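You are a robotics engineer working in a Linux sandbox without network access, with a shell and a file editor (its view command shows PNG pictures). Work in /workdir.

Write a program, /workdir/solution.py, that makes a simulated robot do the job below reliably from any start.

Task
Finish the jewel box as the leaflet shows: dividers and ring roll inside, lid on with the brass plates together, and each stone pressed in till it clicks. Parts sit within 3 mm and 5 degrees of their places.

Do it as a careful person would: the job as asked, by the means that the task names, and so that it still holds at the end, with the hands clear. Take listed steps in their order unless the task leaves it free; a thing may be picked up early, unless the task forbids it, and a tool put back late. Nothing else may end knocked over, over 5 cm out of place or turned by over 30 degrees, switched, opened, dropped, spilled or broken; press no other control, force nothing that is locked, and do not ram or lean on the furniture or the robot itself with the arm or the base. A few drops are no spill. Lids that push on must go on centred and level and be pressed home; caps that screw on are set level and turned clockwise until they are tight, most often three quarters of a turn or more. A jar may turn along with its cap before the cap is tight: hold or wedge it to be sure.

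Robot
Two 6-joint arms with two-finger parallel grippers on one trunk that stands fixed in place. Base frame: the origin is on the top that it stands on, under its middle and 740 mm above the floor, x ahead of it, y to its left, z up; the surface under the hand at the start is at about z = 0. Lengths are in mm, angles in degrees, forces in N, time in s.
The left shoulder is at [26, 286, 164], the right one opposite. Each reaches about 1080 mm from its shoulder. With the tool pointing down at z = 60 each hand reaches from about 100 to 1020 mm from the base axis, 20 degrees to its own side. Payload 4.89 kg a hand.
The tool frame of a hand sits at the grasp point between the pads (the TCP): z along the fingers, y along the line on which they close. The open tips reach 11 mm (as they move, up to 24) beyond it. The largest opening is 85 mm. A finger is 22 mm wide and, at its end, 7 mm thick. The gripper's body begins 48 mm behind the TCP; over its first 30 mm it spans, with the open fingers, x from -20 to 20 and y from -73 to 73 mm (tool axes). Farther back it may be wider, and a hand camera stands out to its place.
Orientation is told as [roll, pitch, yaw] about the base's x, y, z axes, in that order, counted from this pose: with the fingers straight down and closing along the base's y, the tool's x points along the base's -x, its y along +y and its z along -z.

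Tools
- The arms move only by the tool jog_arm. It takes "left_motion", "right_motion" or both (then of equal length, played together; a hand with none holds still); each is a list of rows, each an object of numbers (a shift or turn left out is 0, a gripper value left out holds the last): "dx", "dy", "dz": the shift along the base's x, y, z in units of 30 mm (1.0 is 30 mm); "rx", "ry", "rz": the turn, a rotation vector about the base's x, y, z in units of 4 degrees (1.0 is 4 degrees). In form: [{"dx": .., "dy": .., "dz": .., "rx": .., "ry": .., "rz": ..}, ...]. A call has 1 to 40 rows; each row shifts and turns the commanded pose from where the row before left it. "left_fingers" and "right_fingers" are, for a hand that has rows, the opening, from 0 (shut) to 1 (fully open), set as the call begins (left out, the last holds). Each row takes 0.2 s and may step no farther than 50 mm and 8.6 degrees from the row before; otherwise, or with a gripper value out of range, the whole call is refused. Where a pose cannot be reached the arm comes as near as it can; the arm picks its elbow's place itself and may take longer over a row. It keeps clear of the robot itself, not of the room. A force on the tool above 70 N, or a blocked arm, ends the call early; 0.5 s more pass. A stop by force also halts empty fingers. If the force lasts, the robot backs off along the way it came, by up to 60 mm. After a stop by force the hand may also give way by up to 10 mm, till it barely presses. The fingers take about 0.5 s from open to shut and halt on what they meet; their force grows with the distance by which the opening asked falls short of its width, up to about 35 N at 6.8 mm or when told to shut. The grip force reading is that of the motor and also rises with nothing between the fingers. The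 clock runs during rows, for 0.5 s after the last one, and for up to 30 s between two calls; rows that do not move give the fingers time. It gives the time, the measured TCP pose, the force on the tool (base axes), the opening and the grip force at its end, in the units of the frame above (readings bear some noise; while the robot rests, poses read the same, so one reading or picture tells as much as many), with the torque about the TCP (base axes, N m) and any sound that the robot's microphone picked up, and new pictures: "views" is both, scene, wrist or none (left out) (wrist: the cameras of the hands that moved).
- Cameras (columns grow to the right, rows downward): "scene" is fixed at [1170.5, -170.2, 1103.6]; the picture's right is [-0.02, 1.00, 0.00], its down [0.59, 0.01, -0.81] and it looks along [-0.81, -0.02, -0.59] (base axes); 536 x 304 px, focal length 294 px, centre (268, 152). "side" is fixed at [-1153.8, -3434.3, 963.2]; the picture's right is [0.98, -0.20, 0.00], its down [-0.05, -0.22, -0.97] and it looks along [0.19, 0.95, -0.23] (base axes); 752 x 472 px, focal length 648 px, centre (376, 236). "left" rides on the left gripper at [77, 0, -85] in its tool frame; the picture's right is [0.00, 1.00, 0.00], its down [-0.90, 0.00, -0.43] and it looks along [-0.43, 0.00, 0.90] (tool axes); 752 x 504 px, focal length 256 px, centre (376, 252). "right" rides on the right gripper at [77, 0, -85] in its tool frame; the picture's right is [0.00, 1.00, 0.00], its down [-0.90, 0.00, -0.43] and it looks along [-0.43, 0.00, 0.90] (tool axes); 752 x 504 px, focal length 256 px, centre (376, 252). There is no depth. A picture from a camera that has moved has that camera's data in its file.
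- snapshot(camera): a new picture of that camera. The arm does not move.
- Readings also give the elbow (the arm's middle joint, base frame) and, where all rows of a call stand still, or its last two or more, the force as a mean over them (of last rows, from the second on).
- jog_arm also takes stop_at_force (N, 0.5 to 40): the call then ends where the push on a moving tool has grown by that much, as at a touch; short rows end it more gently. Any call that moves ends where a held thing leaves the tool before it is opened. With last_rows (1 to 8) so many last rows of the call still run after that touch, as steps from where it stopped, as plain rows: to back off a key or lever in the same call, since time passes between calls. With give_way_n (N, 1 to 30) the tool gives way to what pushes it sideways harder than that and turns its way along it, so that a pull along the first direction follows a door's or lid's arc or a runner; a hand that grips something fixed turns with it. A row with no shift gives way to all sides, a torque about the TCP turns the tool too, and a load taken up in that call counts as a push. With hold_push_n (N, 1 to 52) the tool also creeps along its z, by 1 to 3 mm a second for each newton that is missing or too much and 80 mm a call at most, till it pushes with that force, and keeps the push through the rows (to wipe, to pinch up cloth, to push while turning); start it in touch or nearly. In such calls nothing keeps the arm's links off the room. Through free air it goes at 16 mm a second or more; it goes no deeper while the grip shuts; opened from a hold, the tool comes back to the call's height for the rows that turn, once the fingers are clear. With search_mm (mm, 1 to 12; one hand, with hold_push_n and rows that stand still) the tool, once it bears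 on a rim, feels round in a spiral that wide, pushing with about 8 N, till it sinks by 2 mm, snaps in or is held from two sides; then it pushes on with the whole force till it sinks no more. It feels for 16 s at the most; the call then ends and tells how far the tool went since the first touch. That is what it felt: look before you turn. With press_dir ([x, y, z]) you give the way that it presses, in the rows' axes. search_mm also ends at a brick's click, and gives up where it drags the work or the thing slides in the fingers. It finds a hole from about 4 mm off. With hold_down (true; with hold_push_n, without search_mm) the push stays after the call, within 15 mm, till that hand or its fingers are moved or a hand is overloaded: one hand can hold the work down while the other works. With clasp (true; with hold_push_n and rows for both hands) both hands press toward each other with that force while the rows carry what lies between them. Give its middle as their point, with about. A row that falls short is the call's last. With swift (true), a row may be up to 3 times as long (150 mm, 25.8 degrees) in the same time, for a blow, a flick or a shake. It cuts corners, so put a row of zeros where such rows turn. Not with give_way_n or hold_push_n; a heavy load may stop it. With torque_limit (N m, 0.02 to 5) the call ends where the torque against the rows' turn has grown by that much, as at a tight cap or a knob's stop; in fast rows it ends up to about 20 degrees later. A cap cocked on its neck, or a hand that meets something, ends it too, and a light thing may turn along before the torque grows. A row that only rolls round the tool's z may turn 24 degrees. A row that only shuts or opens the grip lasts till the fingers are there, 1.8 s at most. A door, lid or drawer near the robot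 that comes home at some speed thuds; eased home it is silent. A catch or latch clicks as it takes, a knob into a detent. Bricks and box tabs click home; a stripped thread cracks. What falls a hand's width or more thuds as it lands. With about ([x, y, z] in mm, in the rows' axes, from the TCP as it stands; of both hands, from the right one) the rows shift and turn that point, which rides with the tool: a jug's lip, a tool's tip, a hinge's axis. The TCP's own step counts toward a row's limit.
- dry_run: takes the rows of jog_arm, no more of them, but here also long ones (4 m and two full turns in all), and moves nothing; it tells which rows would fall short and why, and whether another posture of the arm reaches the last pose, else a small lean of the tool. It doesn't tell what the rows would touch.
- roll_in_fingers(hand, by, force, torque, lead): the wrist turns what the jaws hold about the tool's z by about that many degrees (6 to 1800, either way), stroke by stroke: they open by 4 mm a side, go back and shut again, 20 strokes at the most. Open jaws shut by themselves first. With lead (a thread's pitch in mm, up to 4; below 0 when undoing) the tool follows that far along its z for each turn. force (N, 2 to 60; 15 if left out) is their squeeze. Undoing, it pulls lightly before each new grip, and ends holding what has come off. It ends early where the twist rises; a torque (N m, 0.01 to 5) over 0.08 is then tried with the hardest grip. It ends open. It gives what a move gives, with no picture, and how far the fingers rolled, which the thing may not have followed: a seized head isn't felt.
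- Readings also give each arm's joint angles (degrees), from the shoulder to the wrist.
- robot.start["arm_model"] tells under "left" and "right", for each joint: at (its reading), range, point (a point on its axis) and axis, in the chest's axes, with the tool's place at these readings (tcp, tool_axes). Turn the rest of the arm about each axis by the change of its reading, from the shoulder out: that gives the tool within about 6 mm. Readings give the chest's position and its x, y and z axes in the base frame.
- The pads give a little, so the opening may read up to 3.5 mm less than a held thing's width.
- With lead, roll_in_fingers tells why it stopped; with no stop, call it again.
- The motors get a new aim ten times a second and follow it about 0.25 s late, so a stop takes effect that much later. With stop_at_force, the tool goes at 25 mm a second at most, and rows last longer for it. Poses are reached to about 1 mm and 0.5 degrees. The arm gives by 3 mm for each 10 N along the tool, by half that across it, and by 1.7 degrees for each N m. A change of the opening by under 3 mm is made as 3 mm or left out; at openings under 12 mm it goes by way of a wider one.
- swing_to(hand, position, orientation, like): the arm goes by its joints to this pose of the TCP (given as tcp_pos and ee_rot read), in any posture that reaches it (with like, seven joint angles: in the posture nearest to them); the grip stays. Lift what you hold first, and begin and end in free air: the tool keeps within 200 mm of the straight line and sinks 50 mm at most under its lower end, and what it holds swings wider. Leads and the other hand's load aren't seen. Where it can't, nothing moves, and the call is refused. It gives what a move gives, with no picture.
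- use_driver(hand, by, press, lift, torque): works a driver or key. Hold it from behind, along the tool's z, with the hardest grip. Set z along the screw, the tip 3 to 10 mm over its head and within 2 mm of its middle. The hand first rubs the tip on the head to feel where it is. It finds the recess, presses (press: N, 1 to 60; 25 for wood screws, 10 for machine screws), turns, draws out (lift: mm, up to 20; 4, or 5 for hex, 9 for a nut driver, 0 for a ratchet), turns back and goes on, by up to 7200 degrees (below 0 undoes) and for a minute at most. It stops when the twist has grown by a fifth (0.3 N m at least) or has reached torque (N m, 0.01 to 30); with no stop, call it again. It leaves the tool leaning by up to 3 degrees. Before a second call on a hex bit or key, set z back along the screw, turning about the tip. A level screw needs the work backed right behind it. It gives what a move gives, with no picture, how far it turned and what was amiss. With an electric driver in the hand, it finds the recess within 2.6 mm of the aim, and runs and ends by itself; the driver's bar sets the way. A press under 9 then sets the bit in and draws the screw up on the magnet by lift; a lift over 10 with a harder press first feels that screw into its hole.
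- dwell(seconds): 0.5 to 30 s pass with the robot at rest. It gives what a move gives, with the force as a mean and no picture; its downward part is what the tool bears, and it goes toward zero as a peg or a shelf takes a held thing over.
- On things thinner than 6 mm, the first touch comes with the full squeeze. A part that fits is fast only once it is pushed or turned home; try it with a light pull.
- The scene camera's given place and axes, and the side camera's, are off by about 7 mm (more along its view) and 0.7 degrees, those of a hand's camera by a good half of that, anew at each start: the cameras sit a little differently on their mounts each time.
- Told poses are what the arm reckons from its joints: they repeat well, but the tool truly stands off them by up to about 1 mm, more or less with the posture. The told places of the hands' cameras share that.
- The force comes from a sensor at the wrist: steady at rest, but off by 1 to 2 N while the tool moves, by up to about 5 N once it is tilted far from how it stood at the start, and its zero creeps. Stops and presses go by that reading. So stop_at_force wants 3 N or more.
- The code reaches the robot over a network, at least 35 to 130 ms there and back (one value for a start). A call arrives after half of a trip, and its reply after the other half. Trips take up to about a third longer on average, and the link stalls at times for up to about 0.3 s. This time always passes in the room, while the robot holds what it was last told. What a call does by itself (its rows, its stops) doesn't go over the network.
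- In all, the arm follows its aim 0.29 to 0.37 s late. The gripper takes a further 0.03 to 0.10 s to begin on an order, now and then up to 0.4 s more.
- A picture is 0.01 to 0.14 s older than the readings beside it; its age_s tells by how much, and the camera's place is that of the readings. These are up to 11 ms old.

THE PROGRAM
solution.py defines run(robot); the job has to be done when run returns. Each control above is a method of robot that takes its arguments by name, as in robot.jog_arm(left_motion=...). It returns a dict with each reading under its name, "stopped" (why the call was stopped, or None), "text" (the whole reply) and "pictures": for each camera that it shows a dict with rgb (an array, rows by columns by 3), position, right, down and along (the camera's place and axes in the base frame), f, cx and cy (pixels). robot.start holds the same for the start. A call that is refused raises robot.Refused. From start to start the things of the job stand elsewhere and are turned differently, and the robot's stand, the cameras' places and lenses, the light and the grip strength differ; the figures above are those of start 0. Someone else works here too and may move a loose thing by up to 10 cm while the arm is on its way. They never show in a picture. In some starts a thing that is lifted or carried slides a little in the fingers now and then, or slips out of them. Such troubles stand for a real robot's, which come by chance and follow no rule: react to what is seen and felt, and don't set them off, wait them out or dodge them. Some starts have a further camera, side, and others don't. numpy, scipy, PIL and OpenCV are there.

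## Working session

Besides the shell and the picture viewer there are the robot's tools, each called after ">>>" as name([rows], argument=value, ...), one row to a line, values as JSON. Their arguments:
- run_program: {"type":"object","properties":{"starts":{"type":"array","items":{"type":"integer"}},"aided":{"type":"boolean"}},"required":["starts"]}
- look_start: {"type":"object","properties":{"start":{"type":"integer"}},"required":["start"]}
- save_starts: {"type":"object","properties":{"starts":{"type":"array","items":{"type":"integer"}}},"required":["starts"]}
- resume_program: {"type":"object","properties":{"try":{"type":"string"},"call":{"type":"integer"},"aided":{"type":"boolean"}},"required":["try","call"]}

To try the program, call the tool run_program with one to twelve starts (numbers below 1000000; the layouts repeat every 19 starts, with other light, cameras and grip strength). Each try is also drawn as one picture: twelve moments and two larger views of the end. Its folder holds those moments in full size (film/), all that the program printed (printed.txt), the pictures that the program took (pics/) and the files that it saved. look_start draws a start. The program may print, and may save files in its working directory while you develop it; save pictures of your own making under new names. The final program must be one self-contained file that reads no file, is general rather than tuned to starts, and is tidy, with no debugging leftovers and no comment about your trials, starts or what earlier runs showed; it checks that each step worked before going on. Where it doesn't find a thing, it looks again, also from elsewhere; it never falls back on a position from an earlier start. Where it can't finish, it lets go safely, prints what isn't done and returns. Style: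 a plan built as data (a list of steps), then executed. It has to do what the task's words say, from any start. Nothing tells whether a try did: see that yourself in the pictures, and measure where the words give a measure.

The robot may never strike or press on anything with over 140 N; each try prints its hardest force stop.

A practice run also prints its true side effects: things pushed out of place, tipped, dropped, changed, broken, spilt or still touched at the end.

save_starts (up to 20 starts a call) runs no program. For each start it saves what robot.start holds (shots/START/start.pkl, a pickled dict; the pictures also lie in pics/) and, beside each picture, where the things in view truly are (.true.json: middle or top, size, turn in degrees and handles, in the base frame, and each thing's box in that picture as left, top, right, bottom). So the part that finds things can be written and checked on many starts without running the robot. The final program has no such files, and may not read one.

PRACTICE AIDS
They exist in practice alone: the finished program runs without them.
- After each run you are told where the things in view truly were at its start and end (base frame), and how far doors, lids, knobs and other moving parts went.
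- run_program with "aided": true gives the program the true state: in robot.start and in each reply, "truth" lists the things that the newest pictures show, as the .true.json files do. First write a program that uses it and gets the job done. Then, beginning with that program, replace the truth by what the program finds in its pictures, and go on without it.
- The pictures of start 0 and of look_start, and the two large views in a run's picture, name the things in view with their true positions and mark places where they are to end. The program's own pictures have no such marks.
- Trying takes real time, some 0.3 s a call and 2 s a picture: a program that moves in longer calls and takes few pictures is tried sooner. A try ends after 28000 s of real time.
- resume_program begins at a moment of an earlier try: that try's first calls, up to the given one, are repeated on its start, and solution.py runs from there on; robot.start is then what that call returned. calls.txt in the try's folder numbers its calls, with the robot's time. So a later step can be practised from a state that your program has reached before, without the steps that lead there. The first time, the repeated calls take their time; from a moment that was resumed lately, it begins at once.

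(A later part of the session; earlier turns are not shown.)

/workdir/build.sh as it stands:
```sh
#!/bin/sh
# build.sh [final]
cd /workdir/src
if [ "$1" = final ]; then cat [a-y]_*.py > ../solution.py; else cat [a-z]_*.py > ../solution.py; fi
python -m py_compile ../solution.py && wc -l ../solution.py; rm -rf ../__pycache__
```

```bash
cd /workdir; grep -n "choose_move\|PRINT\|70\|force on\|drag" runs/044_start410/log.txt | cut -c1-260 | head -70
```

```text
9:[36 p11 t546] PRINT square: the square stone is out of reach
12:[58 p17 t592] settle square v2 [  0.36 118.29] [29.5, -49.3, 7.0] y70.0 T0.0 ERR [-2.5, 0.7, 0.0] y-18.0 trueT0
13:[60 p17 t592] choose_move square left cost 436 final False open 41 tooltilt 30
16:[68 p18 t608] PRINT square: the fingers missed the square stone
20:[80 p21 t627] PRINT square: there is no clear way for the hand
23:[89 p23 t647] PRINT square: there is no clear way for the hand
25:[99 p25 t670] settle square v2 [  0.34 119.75] [30.4, -47.2, 7.0] y89.9 T0.0 ERR [0.4, 1.8, 0.0] y-0.1 trueT0
26:[102 p25 t679] PRINT square: there is no clear way for the hand
29:[110 p27 t695] PRINT square: the square stone is out of reach
32:[122 p29 t721] choose_move square left cost 464 final False open 41 tooltilt 30
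35:[133 p30 t741] PRINT square: the fingers missed the square stone
40:[149 p34 t764] choose_move square left cost 441 final False open 41 tooltilt 30
41:[151 p35 t770] refit square 0.61 [30.1, -46.8, 7.0] y84.9 T0.0 ERR [-0.9, 1.2, 0.0] y-1.1 trueT0
43:[160 p35 t785] PRINT square: the fingers missed the square stone
47:[177 p38 t824] PRINT square: there is no clear way for the hand
50:[185 p40 t831] choose_move square right cost 14 final True open 37 tooltilt 0
69:[209 p42 t870] perform square True ==========
70:[217 p43 t896] settle square v1 [  0.44 104.98] [28.3, -47.4, 7.0] y70.8 T0.0 ERR [-1.7, 1.6, 0.0] y-17.2 trueT0
71:[220 p44 t900] settle square v2 [  0.36 164.5 ] [28.1, -47.5, 7.0] y70.6 T0.0 ERR [-1.9, 1.5, 0.0] y-17.4 trueT0
72:[222 p44 t900] choose_move square left cost 465 final False open 41 tooltilt 30
75:[233 p45 t918]    jog {'left_fingers': 0.0} [38.7, -62.6, 36.1] F [2.7, -0.9, 9.9] w 0.0 stopped in row 1 (left hand): the force on the tool passed its limit at 70 N (the readings are from after the stop); the commanded pose is now the measured one  
76:[235 p45 t922] PRINT square: the fingers missed the square stone
80:[247 p48 t941] PRINT square: there is no clear way for the hand
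83:[255 p50 t952] choose_move square left cost 465 final False open 41 tooltilt 30
86:[265 p51 t970] PRINT square: the fingers missed the square stone
90:[277 p54 t989] PRINT square: there is no clear way for the hand
95:[291 p58 t1009] choose_move square left cost 434 final False open 37 tooltilt 30
98:[299 p59 t1025] PRINT square: the fingers missed the square stone
102:[310 p62 t1034] choose_move square left cost 460 final False open 41 tooltilt 30
105:[317 p63 t1049] PRINT square: the fingers missed the square stone
109:[329 p66 t1068] PRINT square: there is no clear way for the hand
112:[343 p68 t1106] PRINT square: the square stone is out of reach
114:[353 p70 t1131] settle square v2 [ 0.22 62.63] [26.6, -47.3, 7.0] y28.7 T0.0 ERR [-2.4, 0.7, 0.0] y9.7 trueT0
116:[359 p71 t1146] PRINT square: there is no clear way for the hand
120:[376 p74 t1188] PRINT square: the square stone is out of reach
123:[388 p76 t1214] choose_move square left cost 477 final False open 39 tooltilt 45
130:[407 p79 t1245] choose_move square left cost 16 final True open 37 tooltilt 0
134:[414 p80 t1258] PRINT square: the square stone slipped out of the fingers
138:[425 p83 t1265] choose_move square left cost 16 final True open 37 tooltilt 0
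140:[428 p84 t1270]    jog {'stop_at_force': 8} [331.1, 78.0, 30.4] F [0.3, 0.5, -0.2] w 37.2   
157:[441 p85 t1291] PRINT [True, True]
```

```bash
cd /workdir; ./build.sh final; cp solution.py tmp/sol_045.py; rm -rf tmp/src_bak_e38; cp -r src tmp/src_bak_e38; grep -n "open(\|pickle\|truth" solution.py; cat tmp/chk.py; free -m
```

```text
2102 ../solution.py
"""chk.py RUN : worst offsets from the truth of an aided run;  chk.py - : the same from pasted 'truly, at the end' lines"""
import sys,re,glob,pickle,numpy as np
SEAT={'short divider':([(-22,0)],90,180,21),'long divider':([(0,0)],0,360,21),'ring roll':([(26.5,25)],0,180,20),'jewel box lid':([(0,0)],0,360,58),
'oval stone':([(55,0),(-55,0)],0,180,60),'round stone':([(27,32),(-27,32)],0,1,60),'square stone':([(27,-32),(-27,-32)],0,90,59)}
def off(t,b):
    seats,yaw,sym,z=SEAT[t['name']]; a=np.radians(b['yaw']); d=np.subtract(t['centre'],b['centre'])[:2]; l=np.array([d@[np.cos(a),np.sin(a)],d@[-np.sin(a),np.cos(a)]])
    return min(np.hypot(np.linalg.norm(l-s),t['centre'][2]-z) for s in seats),abs((t['yaw']-b['yaw']-yaw+sym/2)%sym-sym/2)*(sym>1)
def show(tag,res): print(tag,' '.join(f"{k.split()[0] if 'lid' not in k else 'lid'}:"+'/'.join(f"{d:.1f},{a:.0f}"+'!'*int(d>3 or a>5) for d,a in v) for k,v in res.items()))
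def table(tr):
    b=[t for t in tr if t['name']=='jewel box']; res={}
    for t in tr:
        if b and t['name'] in SEAT: res.setdefault(t['name'],[]).append(off(t,b[0]))
    return res
if sys.argv[1]=='-':
    for l in sys.stdin:
        tr=[dict(name=n.strip(),centre=eval(c),yaw=float(y)) for n,c,y in re.findall(r'([a-z ]+) middle (\[.*?\]), turned (\S+)',l)]
        if tr: show(l.split()[0],table(tr))
else:
    for d in sorted(glob.glob(f'/workdir/runs/{sys.argv[1]}_start*')):
        res={}
        for n,kw,r in pickle.load(open(d+'/rec.pkl','rb'))[1]:
            if isinstance(r,dict) and r.get('truth') and 'no' in r: res.update(table(r['truth']))
        show(d[-8:],{k:[x for x in res.get(k,[]) if x[0]<15] for k in SEAT})
               total        used        free      shared  buff/cache   available
Mem:            3984         282        3774          13         102        3701
Swap:              0           0           0
```

>>> run_program(starts=[412,413,414,415,416,417])

```text
start 412: the program ran to its end; ended at 530 s after 334 calls; force stops 0; side effects: none; picture: runs/045_start412/film.png
truly, at the start (base frame, mm): jewel box middle [240.0, 153.0, 21.0], turned 81.0 degrees; long divider middle [366.0, 344.0, 17.0], turned -91.0 degrees; ring roll middle [355.0, 111.0, 12.0], turned 93.0 degrees; jewel box lid middle [319.0, -146.0, 23.0], turned -87.0 degrees; oval stone middle [35.0, 99.0, 8.0], turned 131.0 degrees; leaflet middle [505.0, 106.0, 133.0], turned -88.0 degrees; divider rack middle [340.0, 345.0, 6.0], turned -91.0 degrees
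truly, at the end (base frame, mm): jewel box middle [240.0, 153.0, 21.0], turned 80.0 degrees; long divider middle [240.0, 153.0, 21.0], turned 80.0 degrees; ring roll middle [220.0, 183.0, 20.0], turned 80.0 degrees; jewel box lid middle [240.0, 153.0, 58.0], turned 80.0 degrees; oval stone middle [231.0, 99.0, 60.0], turned -101.0 degrees; oval stone middle [250.0, 207.0, 60.0], turned 79.0 degrees; round stone middle [214.0, 185.0, 60.0], turned 48.0 degrees; round stone middle [204.0, 132.0, 60.0], turned 76.0 degrees; square stone middle [277.0, 174.0, 59.0], turned 80.0 degrees; leaflet middle [517.0, -740.0, 133.0], turned -90.0 degrees; candle cup middle [255.0, -740.0, 189.0], turned -90.0 degrees; drip pan middle [255.0, -740.0, 170.0], turned -90.0 degrees; purple cone bead middle [255.0, -740.0, 153.0], turned -90.0 degrees; scrap tray middle [315.0, -540.0, 11.0], turned -90.0 degrees; leaflet middle [721.0, -740.0, 133.0], turned 90.0 degrees; candlestick foot middle [255.0, -740.0, 88.0], turned -90.0 degrees
The box is finished.

start 413: the program ran to its end; ended at 576 s after 375 calls; force stops 0; side effects: none; picture: runs/045_start413/film.png
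truly, at the start (base frame, mm): jewel box middle [355.0, 75.0, 21.0], turned 76.0 degrees; short divider middle [365.0, 235.0, 17.0], turned -54.0 degrees; long divider middle [407.0, 265.0, 17.0], turned -54.0 degrees; ring roll middle [514.0, 279.0, 12.0], turned 14.0 degrees; jewel box lid middle [431.0, -140.0, 23.0], turned -91.0 degrees; oval stone middle [173.0, -351.0, 8.0], turned 163.0 degrees; oval stone middle [314.0, -82.0, 12.0], turned -46.0 degrees; square stone middle [243.0, -14.0, 7.0], turned 9.0 degrees; square stone middle [138.0, -171.0, 7.0], turned 41.0 degrees; leaflet middle [610.0, 20.0, 133.0], turned -90.0 degrees; divider rack middle [386.0, 250.0, 6.0], turned -54.0 degrees; scrap tray middle [415.0, -590.0, 11.0], turned -90.0 degrees; stone board middle [266.0, -178.0, 3.0], turned -90.0 degrees
truly, at the end (base frame, mm): jewel box middle [355.0, 74.0, 21.0], turned 75.0 degrees; short divider middle [349.0, 53.0, 21.0], turned -15.0 degrees; long divider middle [355.0, 75.0, 21.0], turned 75.0 degrees; ring roll middle [337.0, 106.0, 20.0], turned -105.0 degrees; jewel box lid middle [355.0, 74.0, 58.0], turned 75.0 degrees; oval stone middle [340.0, 21.0, 60.0], turned -104.0 degrees; oval stone middle [369.0, 127.0, 60.0], turned 74.0 degrees; round stone middle [331.0, 108.0, 60.0], turned 178.0 degrees; round stone middle [317.0, 56.0, 60.0], turned 97.0 degrees; square stone middle [393.0, 91.0, 59.0], turned -15.0 degrees; square stone middle [378.0, 39.0, 59.0], turned 75.0 degrees
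The box is finished.

start 414: the program ran to its end; ended at 8060 s after 5406 calls; force stops 1, the hardest at 97 N; side effects: none; picture: runs/045_start414/film.png
truly, at the start (base frame, mm): jewel box middle [237.0, 135.0, 21.0], turned -103.0 degrees; short divider middle [375.0, 270.0, 17.0], turned -55.0 degrees; long divider middle [418.0, 300.0, 17.0], turned -55.0 degrees; ring roll middle [222.0, 299.0, 12.0], turned -143.0 degrees; jewel box lid middle [174.0, -28.0, 23.0], turned -178.0 degrees; oval stone middle [475.0, 28.0, 8.0], turned 164.0 degrees; oval stone middle [350.0, -318.0, 8.0], turned 76.0 degrees; round stone middle [362.0, -15.0, 8.0], turned -70.0 degrees; round stone middle [154.0, -152.0, 8.0], turned 149.0 degrees; square stone middle [408.0, -204.0, 7.0], turned 86.0 degrees; square stone middle [395.0, -165.0, 7.0], turned -148.0 degrees; leaflet middle [617.0, 30.0, 133.0], turned -90.0 degrees; divider rack middle [396.0, 285.0, 6.0], turned -55.0 degrees
truly, at the end (base frame, mm): jewel box middle [309.0, 241.0, 21.0], turned -91.0 degrees; short divider middle [309.0, 263.0, 21.0], turned 0.0 degrees; long divider middle [309.0, 241.0, 21.0], turned -90.0 degrees; ring roll middle [335.0, 216.0, 20.0], turned -88.0 degrees; jewel box lid middle [309.0, 242.0, 58.0], turned 89.0 degrees; oval stone middle [308.0, 187.0, 60.0], turned 90.0 degrees; oval stone middle [309.0, 297.0, 60.0], turned 89.0 degrees; round stone middle [341.0, 269.0, 62.0], turned 42.0 degrees; round stone middle [154.0, -152.0, 8.0], turned 149.0 degrees; square stone middle [408.0, -204.0, 7.0], turned 86.0 degrees; square stone middle [277.0, 269.0, 62.0], turned -91.0 degrees; candle cup middle [355.0, -790.0, 189.0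], turned -90.0 degrees; drip pan middle [355.0, -790.0, 170.0], turned -90.0 degrees; purple cone bead middle [355.0, -790.0, 153.0], turned -90.0 degrees; scrap tray middle [415.0, -590.0, 11.0], turned -90.0 degrees; leaflet middle [617.0, -790.0, 133.0], turned -90.0 degrees
short divider: the short divider slipped out of the fingers
oval: the fingers missed the oval stone
round: the round stone has slid in the fingers
round: the round stone has slid in the fingers
round: the round stone has slid in the fingers
round: the fingers missed the round stone
round: the fingers missed the round stone
round: the fingers missed the round stone
round: the fingers missed the round stone
round: the round stone has slid in the fingers
round: the round stone has slid in the fingers
round: the round stone has slid in the fingers
square: the square stone has slid in the fingers
square: the fingers missed the square stone
square: the arm fell short
square: the arm fell short
square: the arm fell short
square: the arm fell short
square: the square stone slipped out of the fingers
square: the square stone has slid in the fingers
square: the square stone has slid in the fingers
square: the square stone has slid in the fingers
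square: the square stone has slid in the fingers
square: the square stone has slid in the fingers
square: the square stone slipped out of the fingers
square: the square stone slipped out of the fingers
square: the fingers missed the square stone
Not done: round, round, square, square

start 415: the program ran to its end; ended at 530 s after 372 calls; force stops 0; side effects: none; picture: runs/045_start415/film.png
truly, at the start (base frame, mm): jewel box middle [247.0, 65.0, 21.0], turned -93.0 degrees; short divider middle [359.0, 161.0, 17.0], turned -81.0 degrees; long divider middle [411.0, 169.0, 17.0], turned -81.0 degrees; ring roll middle [87.0, 265.0, 12.0], turned -73.0 degrees; jewel box lid middle [380.0, -319.0, 23.0], turned 83.0 degrees; oval stone middle [192.0, -353.0, 8.0], turned -48.0 degrees; oval stone middle [86.0, -90.0, 8.0], turned -94.0 degrees; round stone middle [353.0, -83.0, 8.0], turned -53.0 degrees; round stone middle [393.0, 42.0, 8.0], turned -4.0 degrees; square stone middle [37.0, -230.0, 7.0], turned -26.0 degrees; leaflet middle [565.0, -91.0, 133.0], turned -89.0 degrees; divider rack middle [385.0, 165.0, 6.0], turned -81.0 degrees; scrap tray middle [365.0, -640.0, 11.0], turned -90.0 degrees; stone board middle [223.0, -240.0, 3.0], turned -90.0 degrees
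truly, at the end (base frame, mm): jewel box middle [248.0, 64.0, 21.0], turned -92.0 degrees; short divider middle [249.0, 86.0, 21.0], turned -2.0 degrees; long divider middle [248.0, 64.0, 21.0], turned -92.0 degrees; ring roll middle [271.0, 36.0, 20.0], turned -93.0 degrees; jewel box lid middle [249.0, 63.0, 58.0], turned -92.0 degrees; oval stone middle [251.0, 118.0, 60.0], turned 86.0 degrees; oval stone middle [246.0, 8.0, 60.0], turned -91.0 degrees; round stone middle [282.0, 88.0, 60.0], turned -34.0 degrees; round stone middle [280.0, 34.0, 60.0], turned 9.0 degrees; square stone middle [216.0, 37.0, 59.0], turned 177.0 degrees; square stone middle [218.0, 91.0, 59.0], turned -2.0 degrees
oval: the fingers missed the oval stone
oval: the arm fell short
The box is finished.

start 416: the program ran to its end; ended at 523 s after 353 calls; force stops 0; side effects: none; picture: runs/045_start416/film.png
truly, at the start (base frame, mm): jewel box middle [252.0, 30.0, 21.0], turned 133.0 degrees; short divider middle [392.0, 276.0, 17.0], turned -125.0 degrees; long divider middle [434.0, 246.0, 17.0], turned -125.0 degrees; ring roll middle [200.0, 311.0, 12.0], turned -20.0 degrees; jewel box lid middle [470.0, -305.0, 23.0], turned 120.0 degrees; oval stone middle [388.0, -164.0, 8.0], turned -110.0 degrees; round stone middle [439.0, 48.0, 8.0], turned 77.0 degrees; round stone middle [336.0, -305.0, 8.0], turned 125.0 degrees; square stone middle [384.0, 71.0, 7.0], turned -179.0 degrees; square stone middle [416.0, -1.0, 7.0], turned 28.0 degrees; leaflet middle [610.0, 54.0, 133.0], turned -89.0 degrees; divider rack middle [413.0, 261.0, 6.0], turned -125.0 degrees; scrap tray middle [415.0, -590.0, 11.0], turned -90.0 degrees; leaflet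 middle [617.0, -790.0, 133.0], turned -90.0 degrees; candle cup middle [355.0, -790.0, 189.0], turned -90.0 degrees; drip pan middle [355.0, -790.0, 170.0], turned -90.0 degrees
truly, at the end (base frame, mm): jewel box middle [253.0, 33.0, 21.0], turned 132.0 degrees; short divider middle [267.0, 17.0, 21.0], turned -138.0 degrees; long divider middle [253.0, 33.0, 21.0], turned 132.0 degrees; ring roll middle [217.0, 36.0, 20.0], turned -48.0 degrees; jewel box lid middle [253.0, 34.0, 58.0], turned 132.0 degrees; oval stone middle [216.0, 75.0, 60.0], turned -49.0 degrees; round stone middle [211.0, 32.0, 60.0], turned 95.0 degrees; round stone middle [247.0, -8.0, 60.0], turned -176.0 degrees; square stone middle [258.0, 75.0, 59.0], turned -138.0 degrees; square stone middle [294.0, 36.0, 59.0], turned 42.0 degrees; candle cup middle [355.0, -790.0, 189.0], turned -90.0 degrees; drip pan middle [355.0, -790.0, 170.0], turned -90.0 degrees; purple cone bead middle [355.0, -790.0, 153.0], turned -90.0 degrees; scrap tray middle [415.0, -590.0, 11.0], turned -90.0 degrees; leaflet middle [617.0, -790.0, 133.0], turned -90.0 degrees; cracked bead middle [285.0, -630.0, 15.0], turned -90.0 degrees
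lid: the lid has slid in the fingers
The box is finished.

start 417: the program ran to its end; ended at 524 s after 333 calls; force stops 0; side effects: none; picture: runs/045_start417/film.png
truly, at the start (base frame, mm): jewel box middle [334.0, -52.0, 21.0], turned 89.0 degrees; short divider middle [365.0, 139.0, 17.0], turned -74.0 degrees; long divider middle [415.0, 153.0, 17.0], turned -74.0 degrees; ring roll middle [106.0, -88.0, 12.0], turned 65.0 degrees; jewel box lid middle [423.0, -348.0, 23.0], turned -82.0 degrees; oval stone middle [286.0, 115.0, 8.0], turned 173.0 degrees; oval stone middle [297.0, -461.0, 8.0], turned 30.0 degrees; round stone middle [222.0, -33.0, 8.0], turned 27.0 degrees; round stone middle [377.0, -180.0, 8.0], turned -114.0 degrees; leaflet middle [610.0, -79.0, 133.0], turned -89.0 degrees; divider rack middle [390.0, 146.0, 6.0], turned -74.0 degrees; candle cup middle [355.0, -890.0, 189.0], turned -90.0 degrees; drip pan middle [355.0, -890.0, 170.0], turned -90.0 degrees; purple cone bead middle [355.0, -890.0, 153.0], turned -90.0 degrees; scrap tray middle [415.0, -690.0, 11.0], turned -90.0 degrees; leaflet middle [617.0, -890.0, 133.0], turned -90.0 degrees
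truly, at the end (base frame, mm): jewel box middle [334.0, -51.0, 21.0], turned 89.0 degrees; short divider middle [333.0, -73.0, 21.0], turned -1.0 degrees; long divider middle [334.0, -52.0, 21.0], turned 90.0 degrees; ring roll middle [309.0, -25.0, 20.0], turned 89.0 degrees; jewel box lid middle [333.0, -51.0, 58.0], turned 90.0 degrees; oval stone middle [334.0, 4.0, 60.0], turned 90.0 degrees; oval stone middle [333.0, -106.0, 60.0], turned 88.0 degrees; round stone middle [302.0, -24.0, 60.0], turned 19.0 degrees; round stone middle [301.0, -78.0, 60.0], turned -88.0 degrees; square stone middle [365.0, -78.0, 59.0], turned 179.0 degrees; square stone middle [366.0, -24.0, 59.0], turned 180.0 degrees
The box is finished.
```

View /workdir/runs/045_start414/film.png

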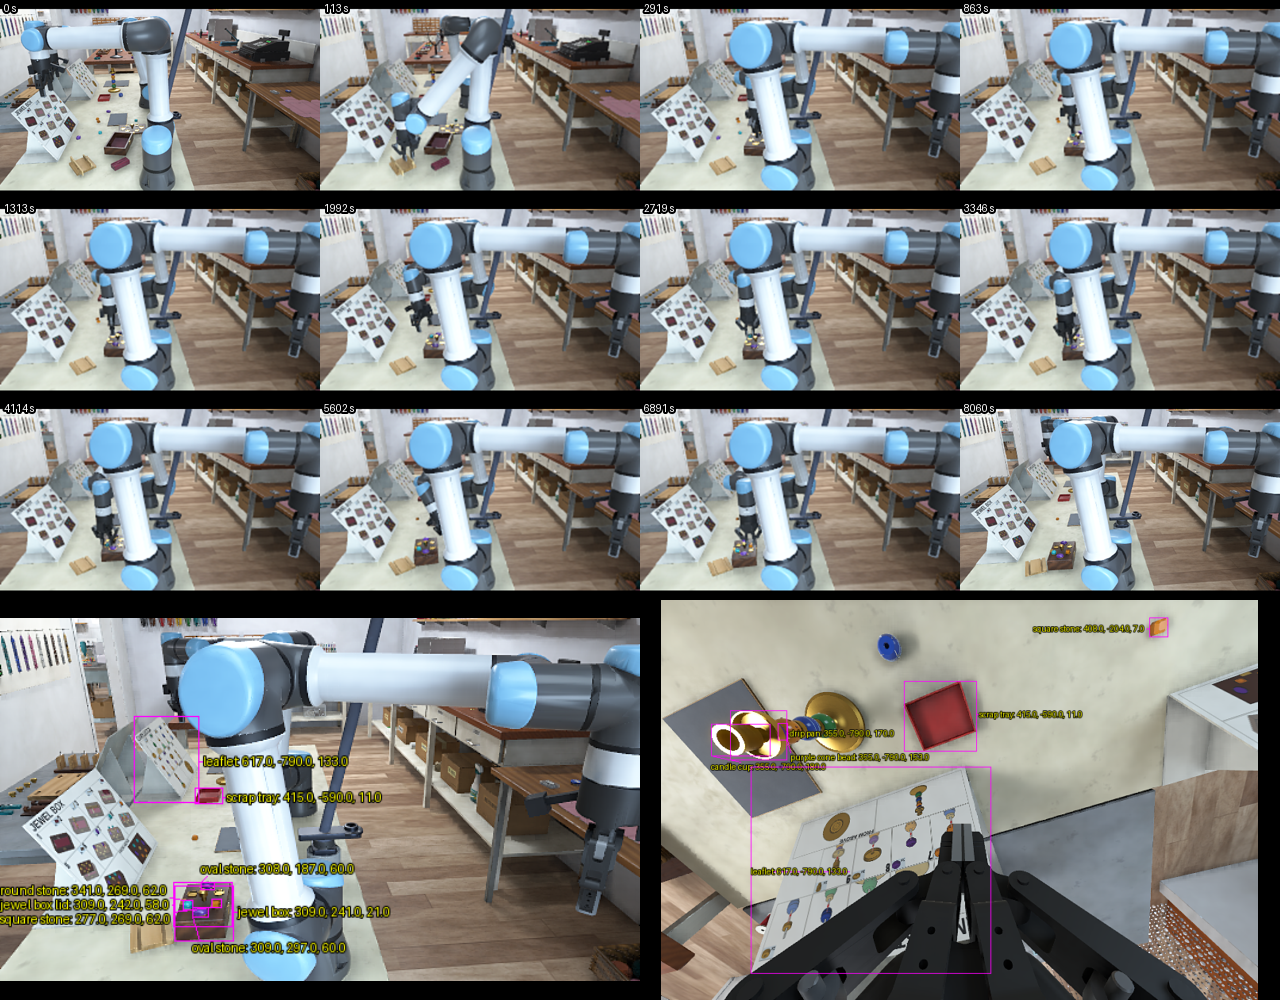

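```bash
cd /workdir; ls runs/045_start414; ls runs/045_start414/pics | wc -l; ls runs/045_start414/pics | head -80 | tr '\n' ' '; head -30 runs/045_start414/calls.txt | cut -c1-200; cat src/c_views.py
```

```text
calls.txt
film
film.png
pics
printed.txt
solution.py
1498
000_left.json 000_left.png 000_right.json 000_right.png 000_scene.json 000_scene.png 000_side.json 000_side.png 007_left.json 007_left.png 011_left.json 011_left.png 014_left.json 014_left.png 017_left.json 017_left.png 022_left.json 022_left.png 026_left.json 026_left.png 029_left.json 029_left.png 033_left.json 033_left.png 037_left.json 037_left.png 042_left.json 042_left.png 053_left.json 053_left.png 056_left.json 056_left.png 060_left.json 060_left.png 065_left.json 065_left.png 068_left.json 068_left.png 072_left.json 072_left.png 075_left.json 075_left.png 079_left.json 079_left.png 082_left.json 082_left.png 087_left.json 087_left.png 098_left.json 098_left.png 1003_right.json 1003_right.png 1012_right.json 1012_right.png 1022_right.json 1022_right.png 1036_right.json 1036_right.png 1039_right.json 1039_right.png 1042_right.json 1042_right.png 1045_right.json 1045_right.png 1060_right.json 1060_right.png 1069_right.json 1069_right.png 1078_right.json 1078_right.png 1089_right.json 1089_right.png 1092_right.json 1092_right.png 1095_right.json 1095_right.png 1098_right.json 1098_right.png 1111_right.json 1111_right.png 1 0.1 s dry_run
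2 7.6 s jog_arm
3 8.9 s jog_arm
4 9.0 s dry_run
5 10.7 s jog_arm
6 10.8 s snapshot
7 10.9 s dry_run
8 14.2 s jog_arm
9 14.2 s snapshot
10 14.3 s dry_run
11 16.2 s jog_arm
12 16.3 s snapshot
13 16.4 s dry_run
14 19.1 s jog_arm
15 19.2 s snapshot
16 27.1 s dry_run
17 29.6 s jog_arm
18 29.7 s snapshot
19 29.8 s dry_run
20 33.3 s jog_arm
21 33.4 s snapshot
22 33.5 s dry_run
23 37.0 s jog_arm
24 37.1 s snapshot
25 37.2 s dry_run
26 45.1 s jog_arm
27 45.1 s snapshot
28 52.6 s dry_run
29 55.1 s jog_arm
30 55.1 s snapshot


# ---------------------------------------------------------------- pictures

# Each stuff's colours lie along a line through (brightness, redness, blueness): logarithms,
# taken relative to the table top near by.
COLOURS = {
    "table": [(0.15, 0, 0), (-0.55, 0.02, -0.02)],
    "board": [(-0.45, -0.07, 0.18), (-0.8, -0.07, 0.18)],
    "paper": [(0.25, -0.03, 0.1), (-0.15, -0.04, 0.11)],
    "black": [(-1.0, -0.08, 0.17), (-1.5, -0.04, 0.1), (-2.6, 0, 0.03)],
    "wood": [(-0.5, 0.07, 0.09), (-0.9, 0.21, 0), (-1.3, 0.33, -0.12), (-2.2, 0.62, -0.08),
             (-2.3, 0.3, -0.05)],
    "velvet": [(-0.7, 0.32, 0.2), (-1.05, 0.63, 0.28), (-1.3, 0.8, 0.35), (-1.7, 0.65, 0.17)],
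    "brass": [(0.4, 0, -0.15), (0.25, 0.03, -0.35), (-0.55, 0.18, -0.52), (-1.3, 0.26, -0.66)],
    "pine": [(-0.12, 0.12, -0.13), (-0.35, 0.16, -0.18), (-1.1, 0.27, -0.38)],
    "purple": [(-0.1, 0.08, 0.38), (-0.6, 0.3, 0.8), (-0.8, 0.45, 1.0), (-1.5, 0.35, 0.6)],
    "teal": [(-0.07, -0.4, 0.13), (-0.5, -1.1, 0.15), (-1.2, -0.85, 0.05)],
    "orange": [(0.2, 0.19, 0), (-0.1, 0.3, -0.2), (-0.35, 0.38, -0.4), (-0.6, 0.45, -0.8),
               (-0.85, 0.5, -1.3), (-1.3, 0.52, -0.9)],
    "red": [(-0.25, 0.45, -0.04), (-0.75, 0.9, -0.02), (-1.3, 1.2, -0.1)],
    "blue": [(-0.5, -0.22, 0.4), (-0.9, -0.45, 0.6), (-1.4, -0.55, 0.7)],
    "joint cap": [(0.15, -0.42, 0.33), (-0.3, -0.34, 0.27), (-0.8, -0.28, 0.21)],
}
SHADE = -1.38      # the box's lining is mostly darker than this
GRID_LOW, GRID_STEP, GRID_SIZE = np.array([-3, -1.4, -1.5]), np.array([0.1, 0.02, 0.02]), (38, 140, 140)
MOUNT = shift(76.7, 0, -84.8) @ turn(y=-25.43) @ turn(z=90)    # the camera in the tool frame
WORKTOP = np.array([(-20, -620), (700, 530)])                  # where parts are looked for


@lru_cache(None)
def colour_table():
    """For every colour of a grid, how likely it is of each stuff (0 to 255)."""
    axes = [np.float32(low + step * index)
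            for low, step, index in zip(GRID_LOW, GRID_STEP, np.indices(GRID_SIZE, sparse=True))]
    likely = np.zeros((*GRID_SIZE, len(STUFFS)), np.float32)
    for stuff, line in COLOURS.items():
        nearest = np.inf
        for a, b in zip(line, line[1:]):
            for colour in np.linspace(a, b, 7):
                spread = 0.032 + 0.09 * norm(colour[1:]) + 0.02 * max(0, -colour[0] - 0.8)
                off = sum(((axis - float(middle)) / float(width)) ** 2
                          for axis, middle, width in zip(axes, colour, (0.2, spread, spread)))
                nearest = np.minimum(nearest, off)
        likely[..., STUFFS.index(stuff)] = (1 + nearest / 6) ** -5
    likely *= 255.9 / (likely.sum(-1, keepdims=True) + 0.002)
    return likely.astype(np.uint8).reshape(-1, len(STUFFS))


def tones(rgb):
    """Brightness, redness and blueness."""
    logs = np.log(rgb.astype(np.float32) + 6)
    return np.dstack([logs.mean(2), logs[..., 0] - logs[..., 1], logs[..., 2] - logs[..., 1]])


def on_worktop(points):
    return ((points[..., :2] > WORKTOP[0]) & (points[..., :2] < WORKTOP[1])).all(-1)


class View:
    """A picture of a hand camera.

    `lens` corrects the camera's told place by a shift and a turn.  It is shared by all views
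    of that camera and gets better as they are fitted.
    """

    def __init__(self, picture, lens, opening):
        self.rgb, self.lens, self.focus = picture["rgb"], lens, float(picture["f"])
        self.size = np.array(self.rgb.shape[1::-1])
        self.middle = np.array([picture["cx"], picture["cy"]]) - 0.5
        self.told = shift(*picture["position"])
        axes = np.array([picture["right"], picture["down"], picture["along"]]).T
        self.told[:3, :3] = Rotation.from_matrix(axes).as_matrix()
        self.tool = self.told @ inv(MOUNT)
        self.hand = (hand_shape(round(opening)), self.tool)
        self.layers = {}

    def camera(self, lens=None):
        lens = self.lens if lens is None else lens
        return self.told @ shift(*lens[:3]) @ turn(*lens[3:])

    @property
    def eye(self):
        return apply(self.told, self.lens[:3])

    def project(self, points, lens=None):
        pose = self.camera(lens)
        local = (points - pose[:3, 3]) @ pose[:3, :3]
        return local[..., :2] / np.maximum(local[..., 2:], 1e-3) * self.focus + self.middle

    def rays(self, pixels):
        local = np.c_[(pixels - self.middle) / self.focus, np.ones(len(pixels))]
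        return unit(local) @ self.camera()[:3, :3].T

    def lattice(self, step):
        """The pixels of every step-th row and column."""
        columns, rows = (np.arange(0, size, step) for size in self.size)
        return np.dstack(np.meshgrid(columns, rows))

    def on_level(self, pixels, height):
        """Where these pixels' rays meet a level plane."""
        rays = self.rays(pixels)
        return self.eye + rays * (height - self.eye[2]) / np.minimum(rays[:, 2:], -1e-3)

    def inside(self, pixels, margin=0):
        return ((pixels >= margin) & (pixels <= self.size - 1 - margin)).all(-1)

    @cached_property
    def smooth(self):
        return cv2.GaussianBlur(self.rgb.astype(np.float32), (0, 0), 0.7)

    def white(self):
        """The table's own colour across the picture, carried on under what covers it."""
        lattice = self.lattice(8)
        small = tones(cv2.resize(self.rgb, lattice.shape[1::-1], interpolation=cv2.INTER_AREA))
        ground = self.on_level(lattice.reshape(-1, 2) + 3.5, 0).reshape(*lattice.shape[:2], 3)
        top = on_worktop(ground) & (np.hypot(small[..., 1], small[..., 2] + 0.07) < 0.13)
        if top.sum() < 50:
            return np.float32([5.1, 0, -0.07])
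        bright = small[top & (small[..., 0] > np.percentile(small[top, 0], 80) - 0.45)]
        warm = bright[bright[:, 2] < np.percentile(bright[:, 2], 20) + 0.05]
        white = np.broadcast_to(np.median(warm, 0), small.shape)
        for blur in (9, 6, 5):
            off = small - white
            table = on_worktop(ground) & (off[..., 0] > -0.35) & (norm(off[..., 1:], axis=2) < 0.06)
            weight = table.astype(np.float32)
            white = ((cv2.GaussianBlur(small * weight[..., None], (0, 0), blur) + 0.02 * white) /
                     (cv2.GaussianBlur(weight, (0, 0), blur)[..., None] + 0.02))
        return cv2.resize(white, tuple(self.size))

    @cached_property
    def colours(self):
        """Brightness, redness and blueness relative to the table."""
        return tones(self.smooth) - self.white()

    @cached_property
    def shares(self):
        """For each pixel, how likely it shows each stuff (0 to 255).

        A stone's glints count as stone, and what is printed on paper as paper too.
        """
        cell = np.rint((self.colours - GRID_LOW) / GRID_STEP).astype(int)
        shares = colour_table()[np.ravel_multi_index(cell.transpose(2, 0, 1), GRID_SIZE, "clip")]
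        for stuff in map(STUFFS.index, ("purple", "teal", "orange")):
            filled = np.zeros(shares.shape[:2], np.uint8)
            for outline in outlines(shares[..., stuff] > 153, 10):
                hull = cv2.convexHull(outline)
                if cv2.contourArea(outline) > 0.35 * cv2.contourArea(hull):     # not a mere fringe
                    cv2.fillConvexPoly(filled, hull, 1)
            shares[cv2.erode(filled, np.ones((3, 3))) > 0] = 255 * np.eye(len(STUFFS))[stuff]
        paper = STUFFS.index("paper")
        sheets = cv2.morphologyEx(np.uint8(shares[..., paper] > 127), cv2.MORPH_OPEN, np.ones((3, 3)))
        shares[..., paper] = np.maximum(
            shares[..., paper], cv2.drawContours(0 * sheets, outlines(sheets, 2000), -1, 255, -1))
        return shares

    def vote(self, stuffs):
        """For each pixel, 1 if it surely shows one of these stuffs and -1 if it surely does not."""
        return self.shares[..., stuffs].sum(2, dtype=np.float32) / 127.5 - 1

    def drawn(self, bodies):
        """Depth and stuff of the hand and these bodies, drawn coarsely and a little too wide."""
        lattice = self.lattice(3)
        depth = np.full(lattice.shape[:2], 1e5, np.float32)
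        stuff = np.zeros(lattice.shape[:2], np.uint8)
        for shape, pose in [self.hand, *bodies]:
            key = id(shape), pose.round(2).tobytes(), self.lens.round().tobytes()
            if key not in self.layers:
                own, stuffs, _, _ = cast([(shape, pose)], self.eye, self.rays(lattice.reshape(-1, 2) + 1))
                own = np.minimum(own, 1e5).astype(np.float32).reshape(depth.shape)
                stuffs = stuffs.astype(np.uint8).reshape(depth.shape)
                wider = np.ones((3, 3))
                self.layers[key] = (cv2.erode(own, wider),
                                    np.where(own < 1e5, stuffs, cv2.dilate(stuffs, wider)))
            own, stuffs = self.layers[key]
            depth, stuff = np.minimum(depth, own), np.where(own < depth, stuffs, stuff)
        return [cv2.resize(image, tuple(self.size), interpolation=cv2.INTER_NEAREST)
                for image in (depth, stuff)]


def sample(image, pixels):
    """The image's values at a 2-D array of pixels."""
    return cv2.remap(image, pixels.astype(np.float32), None, cv2.INTER_LINEAR,
                     borderMode=cv2.BORDER_REPLICATE)


def outlines(mask, least):
    """The outlines of a mask's patches of at least so many pixels."""
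    found = cv2.findContours(mask.astype(np.uint8), cv2.RETR_EXTERNAL, cv2.CHAIN_APPROX_SIMPLE)[0]
    return [outline for outline in found if cv2.contourArea(outline) >= least]
```

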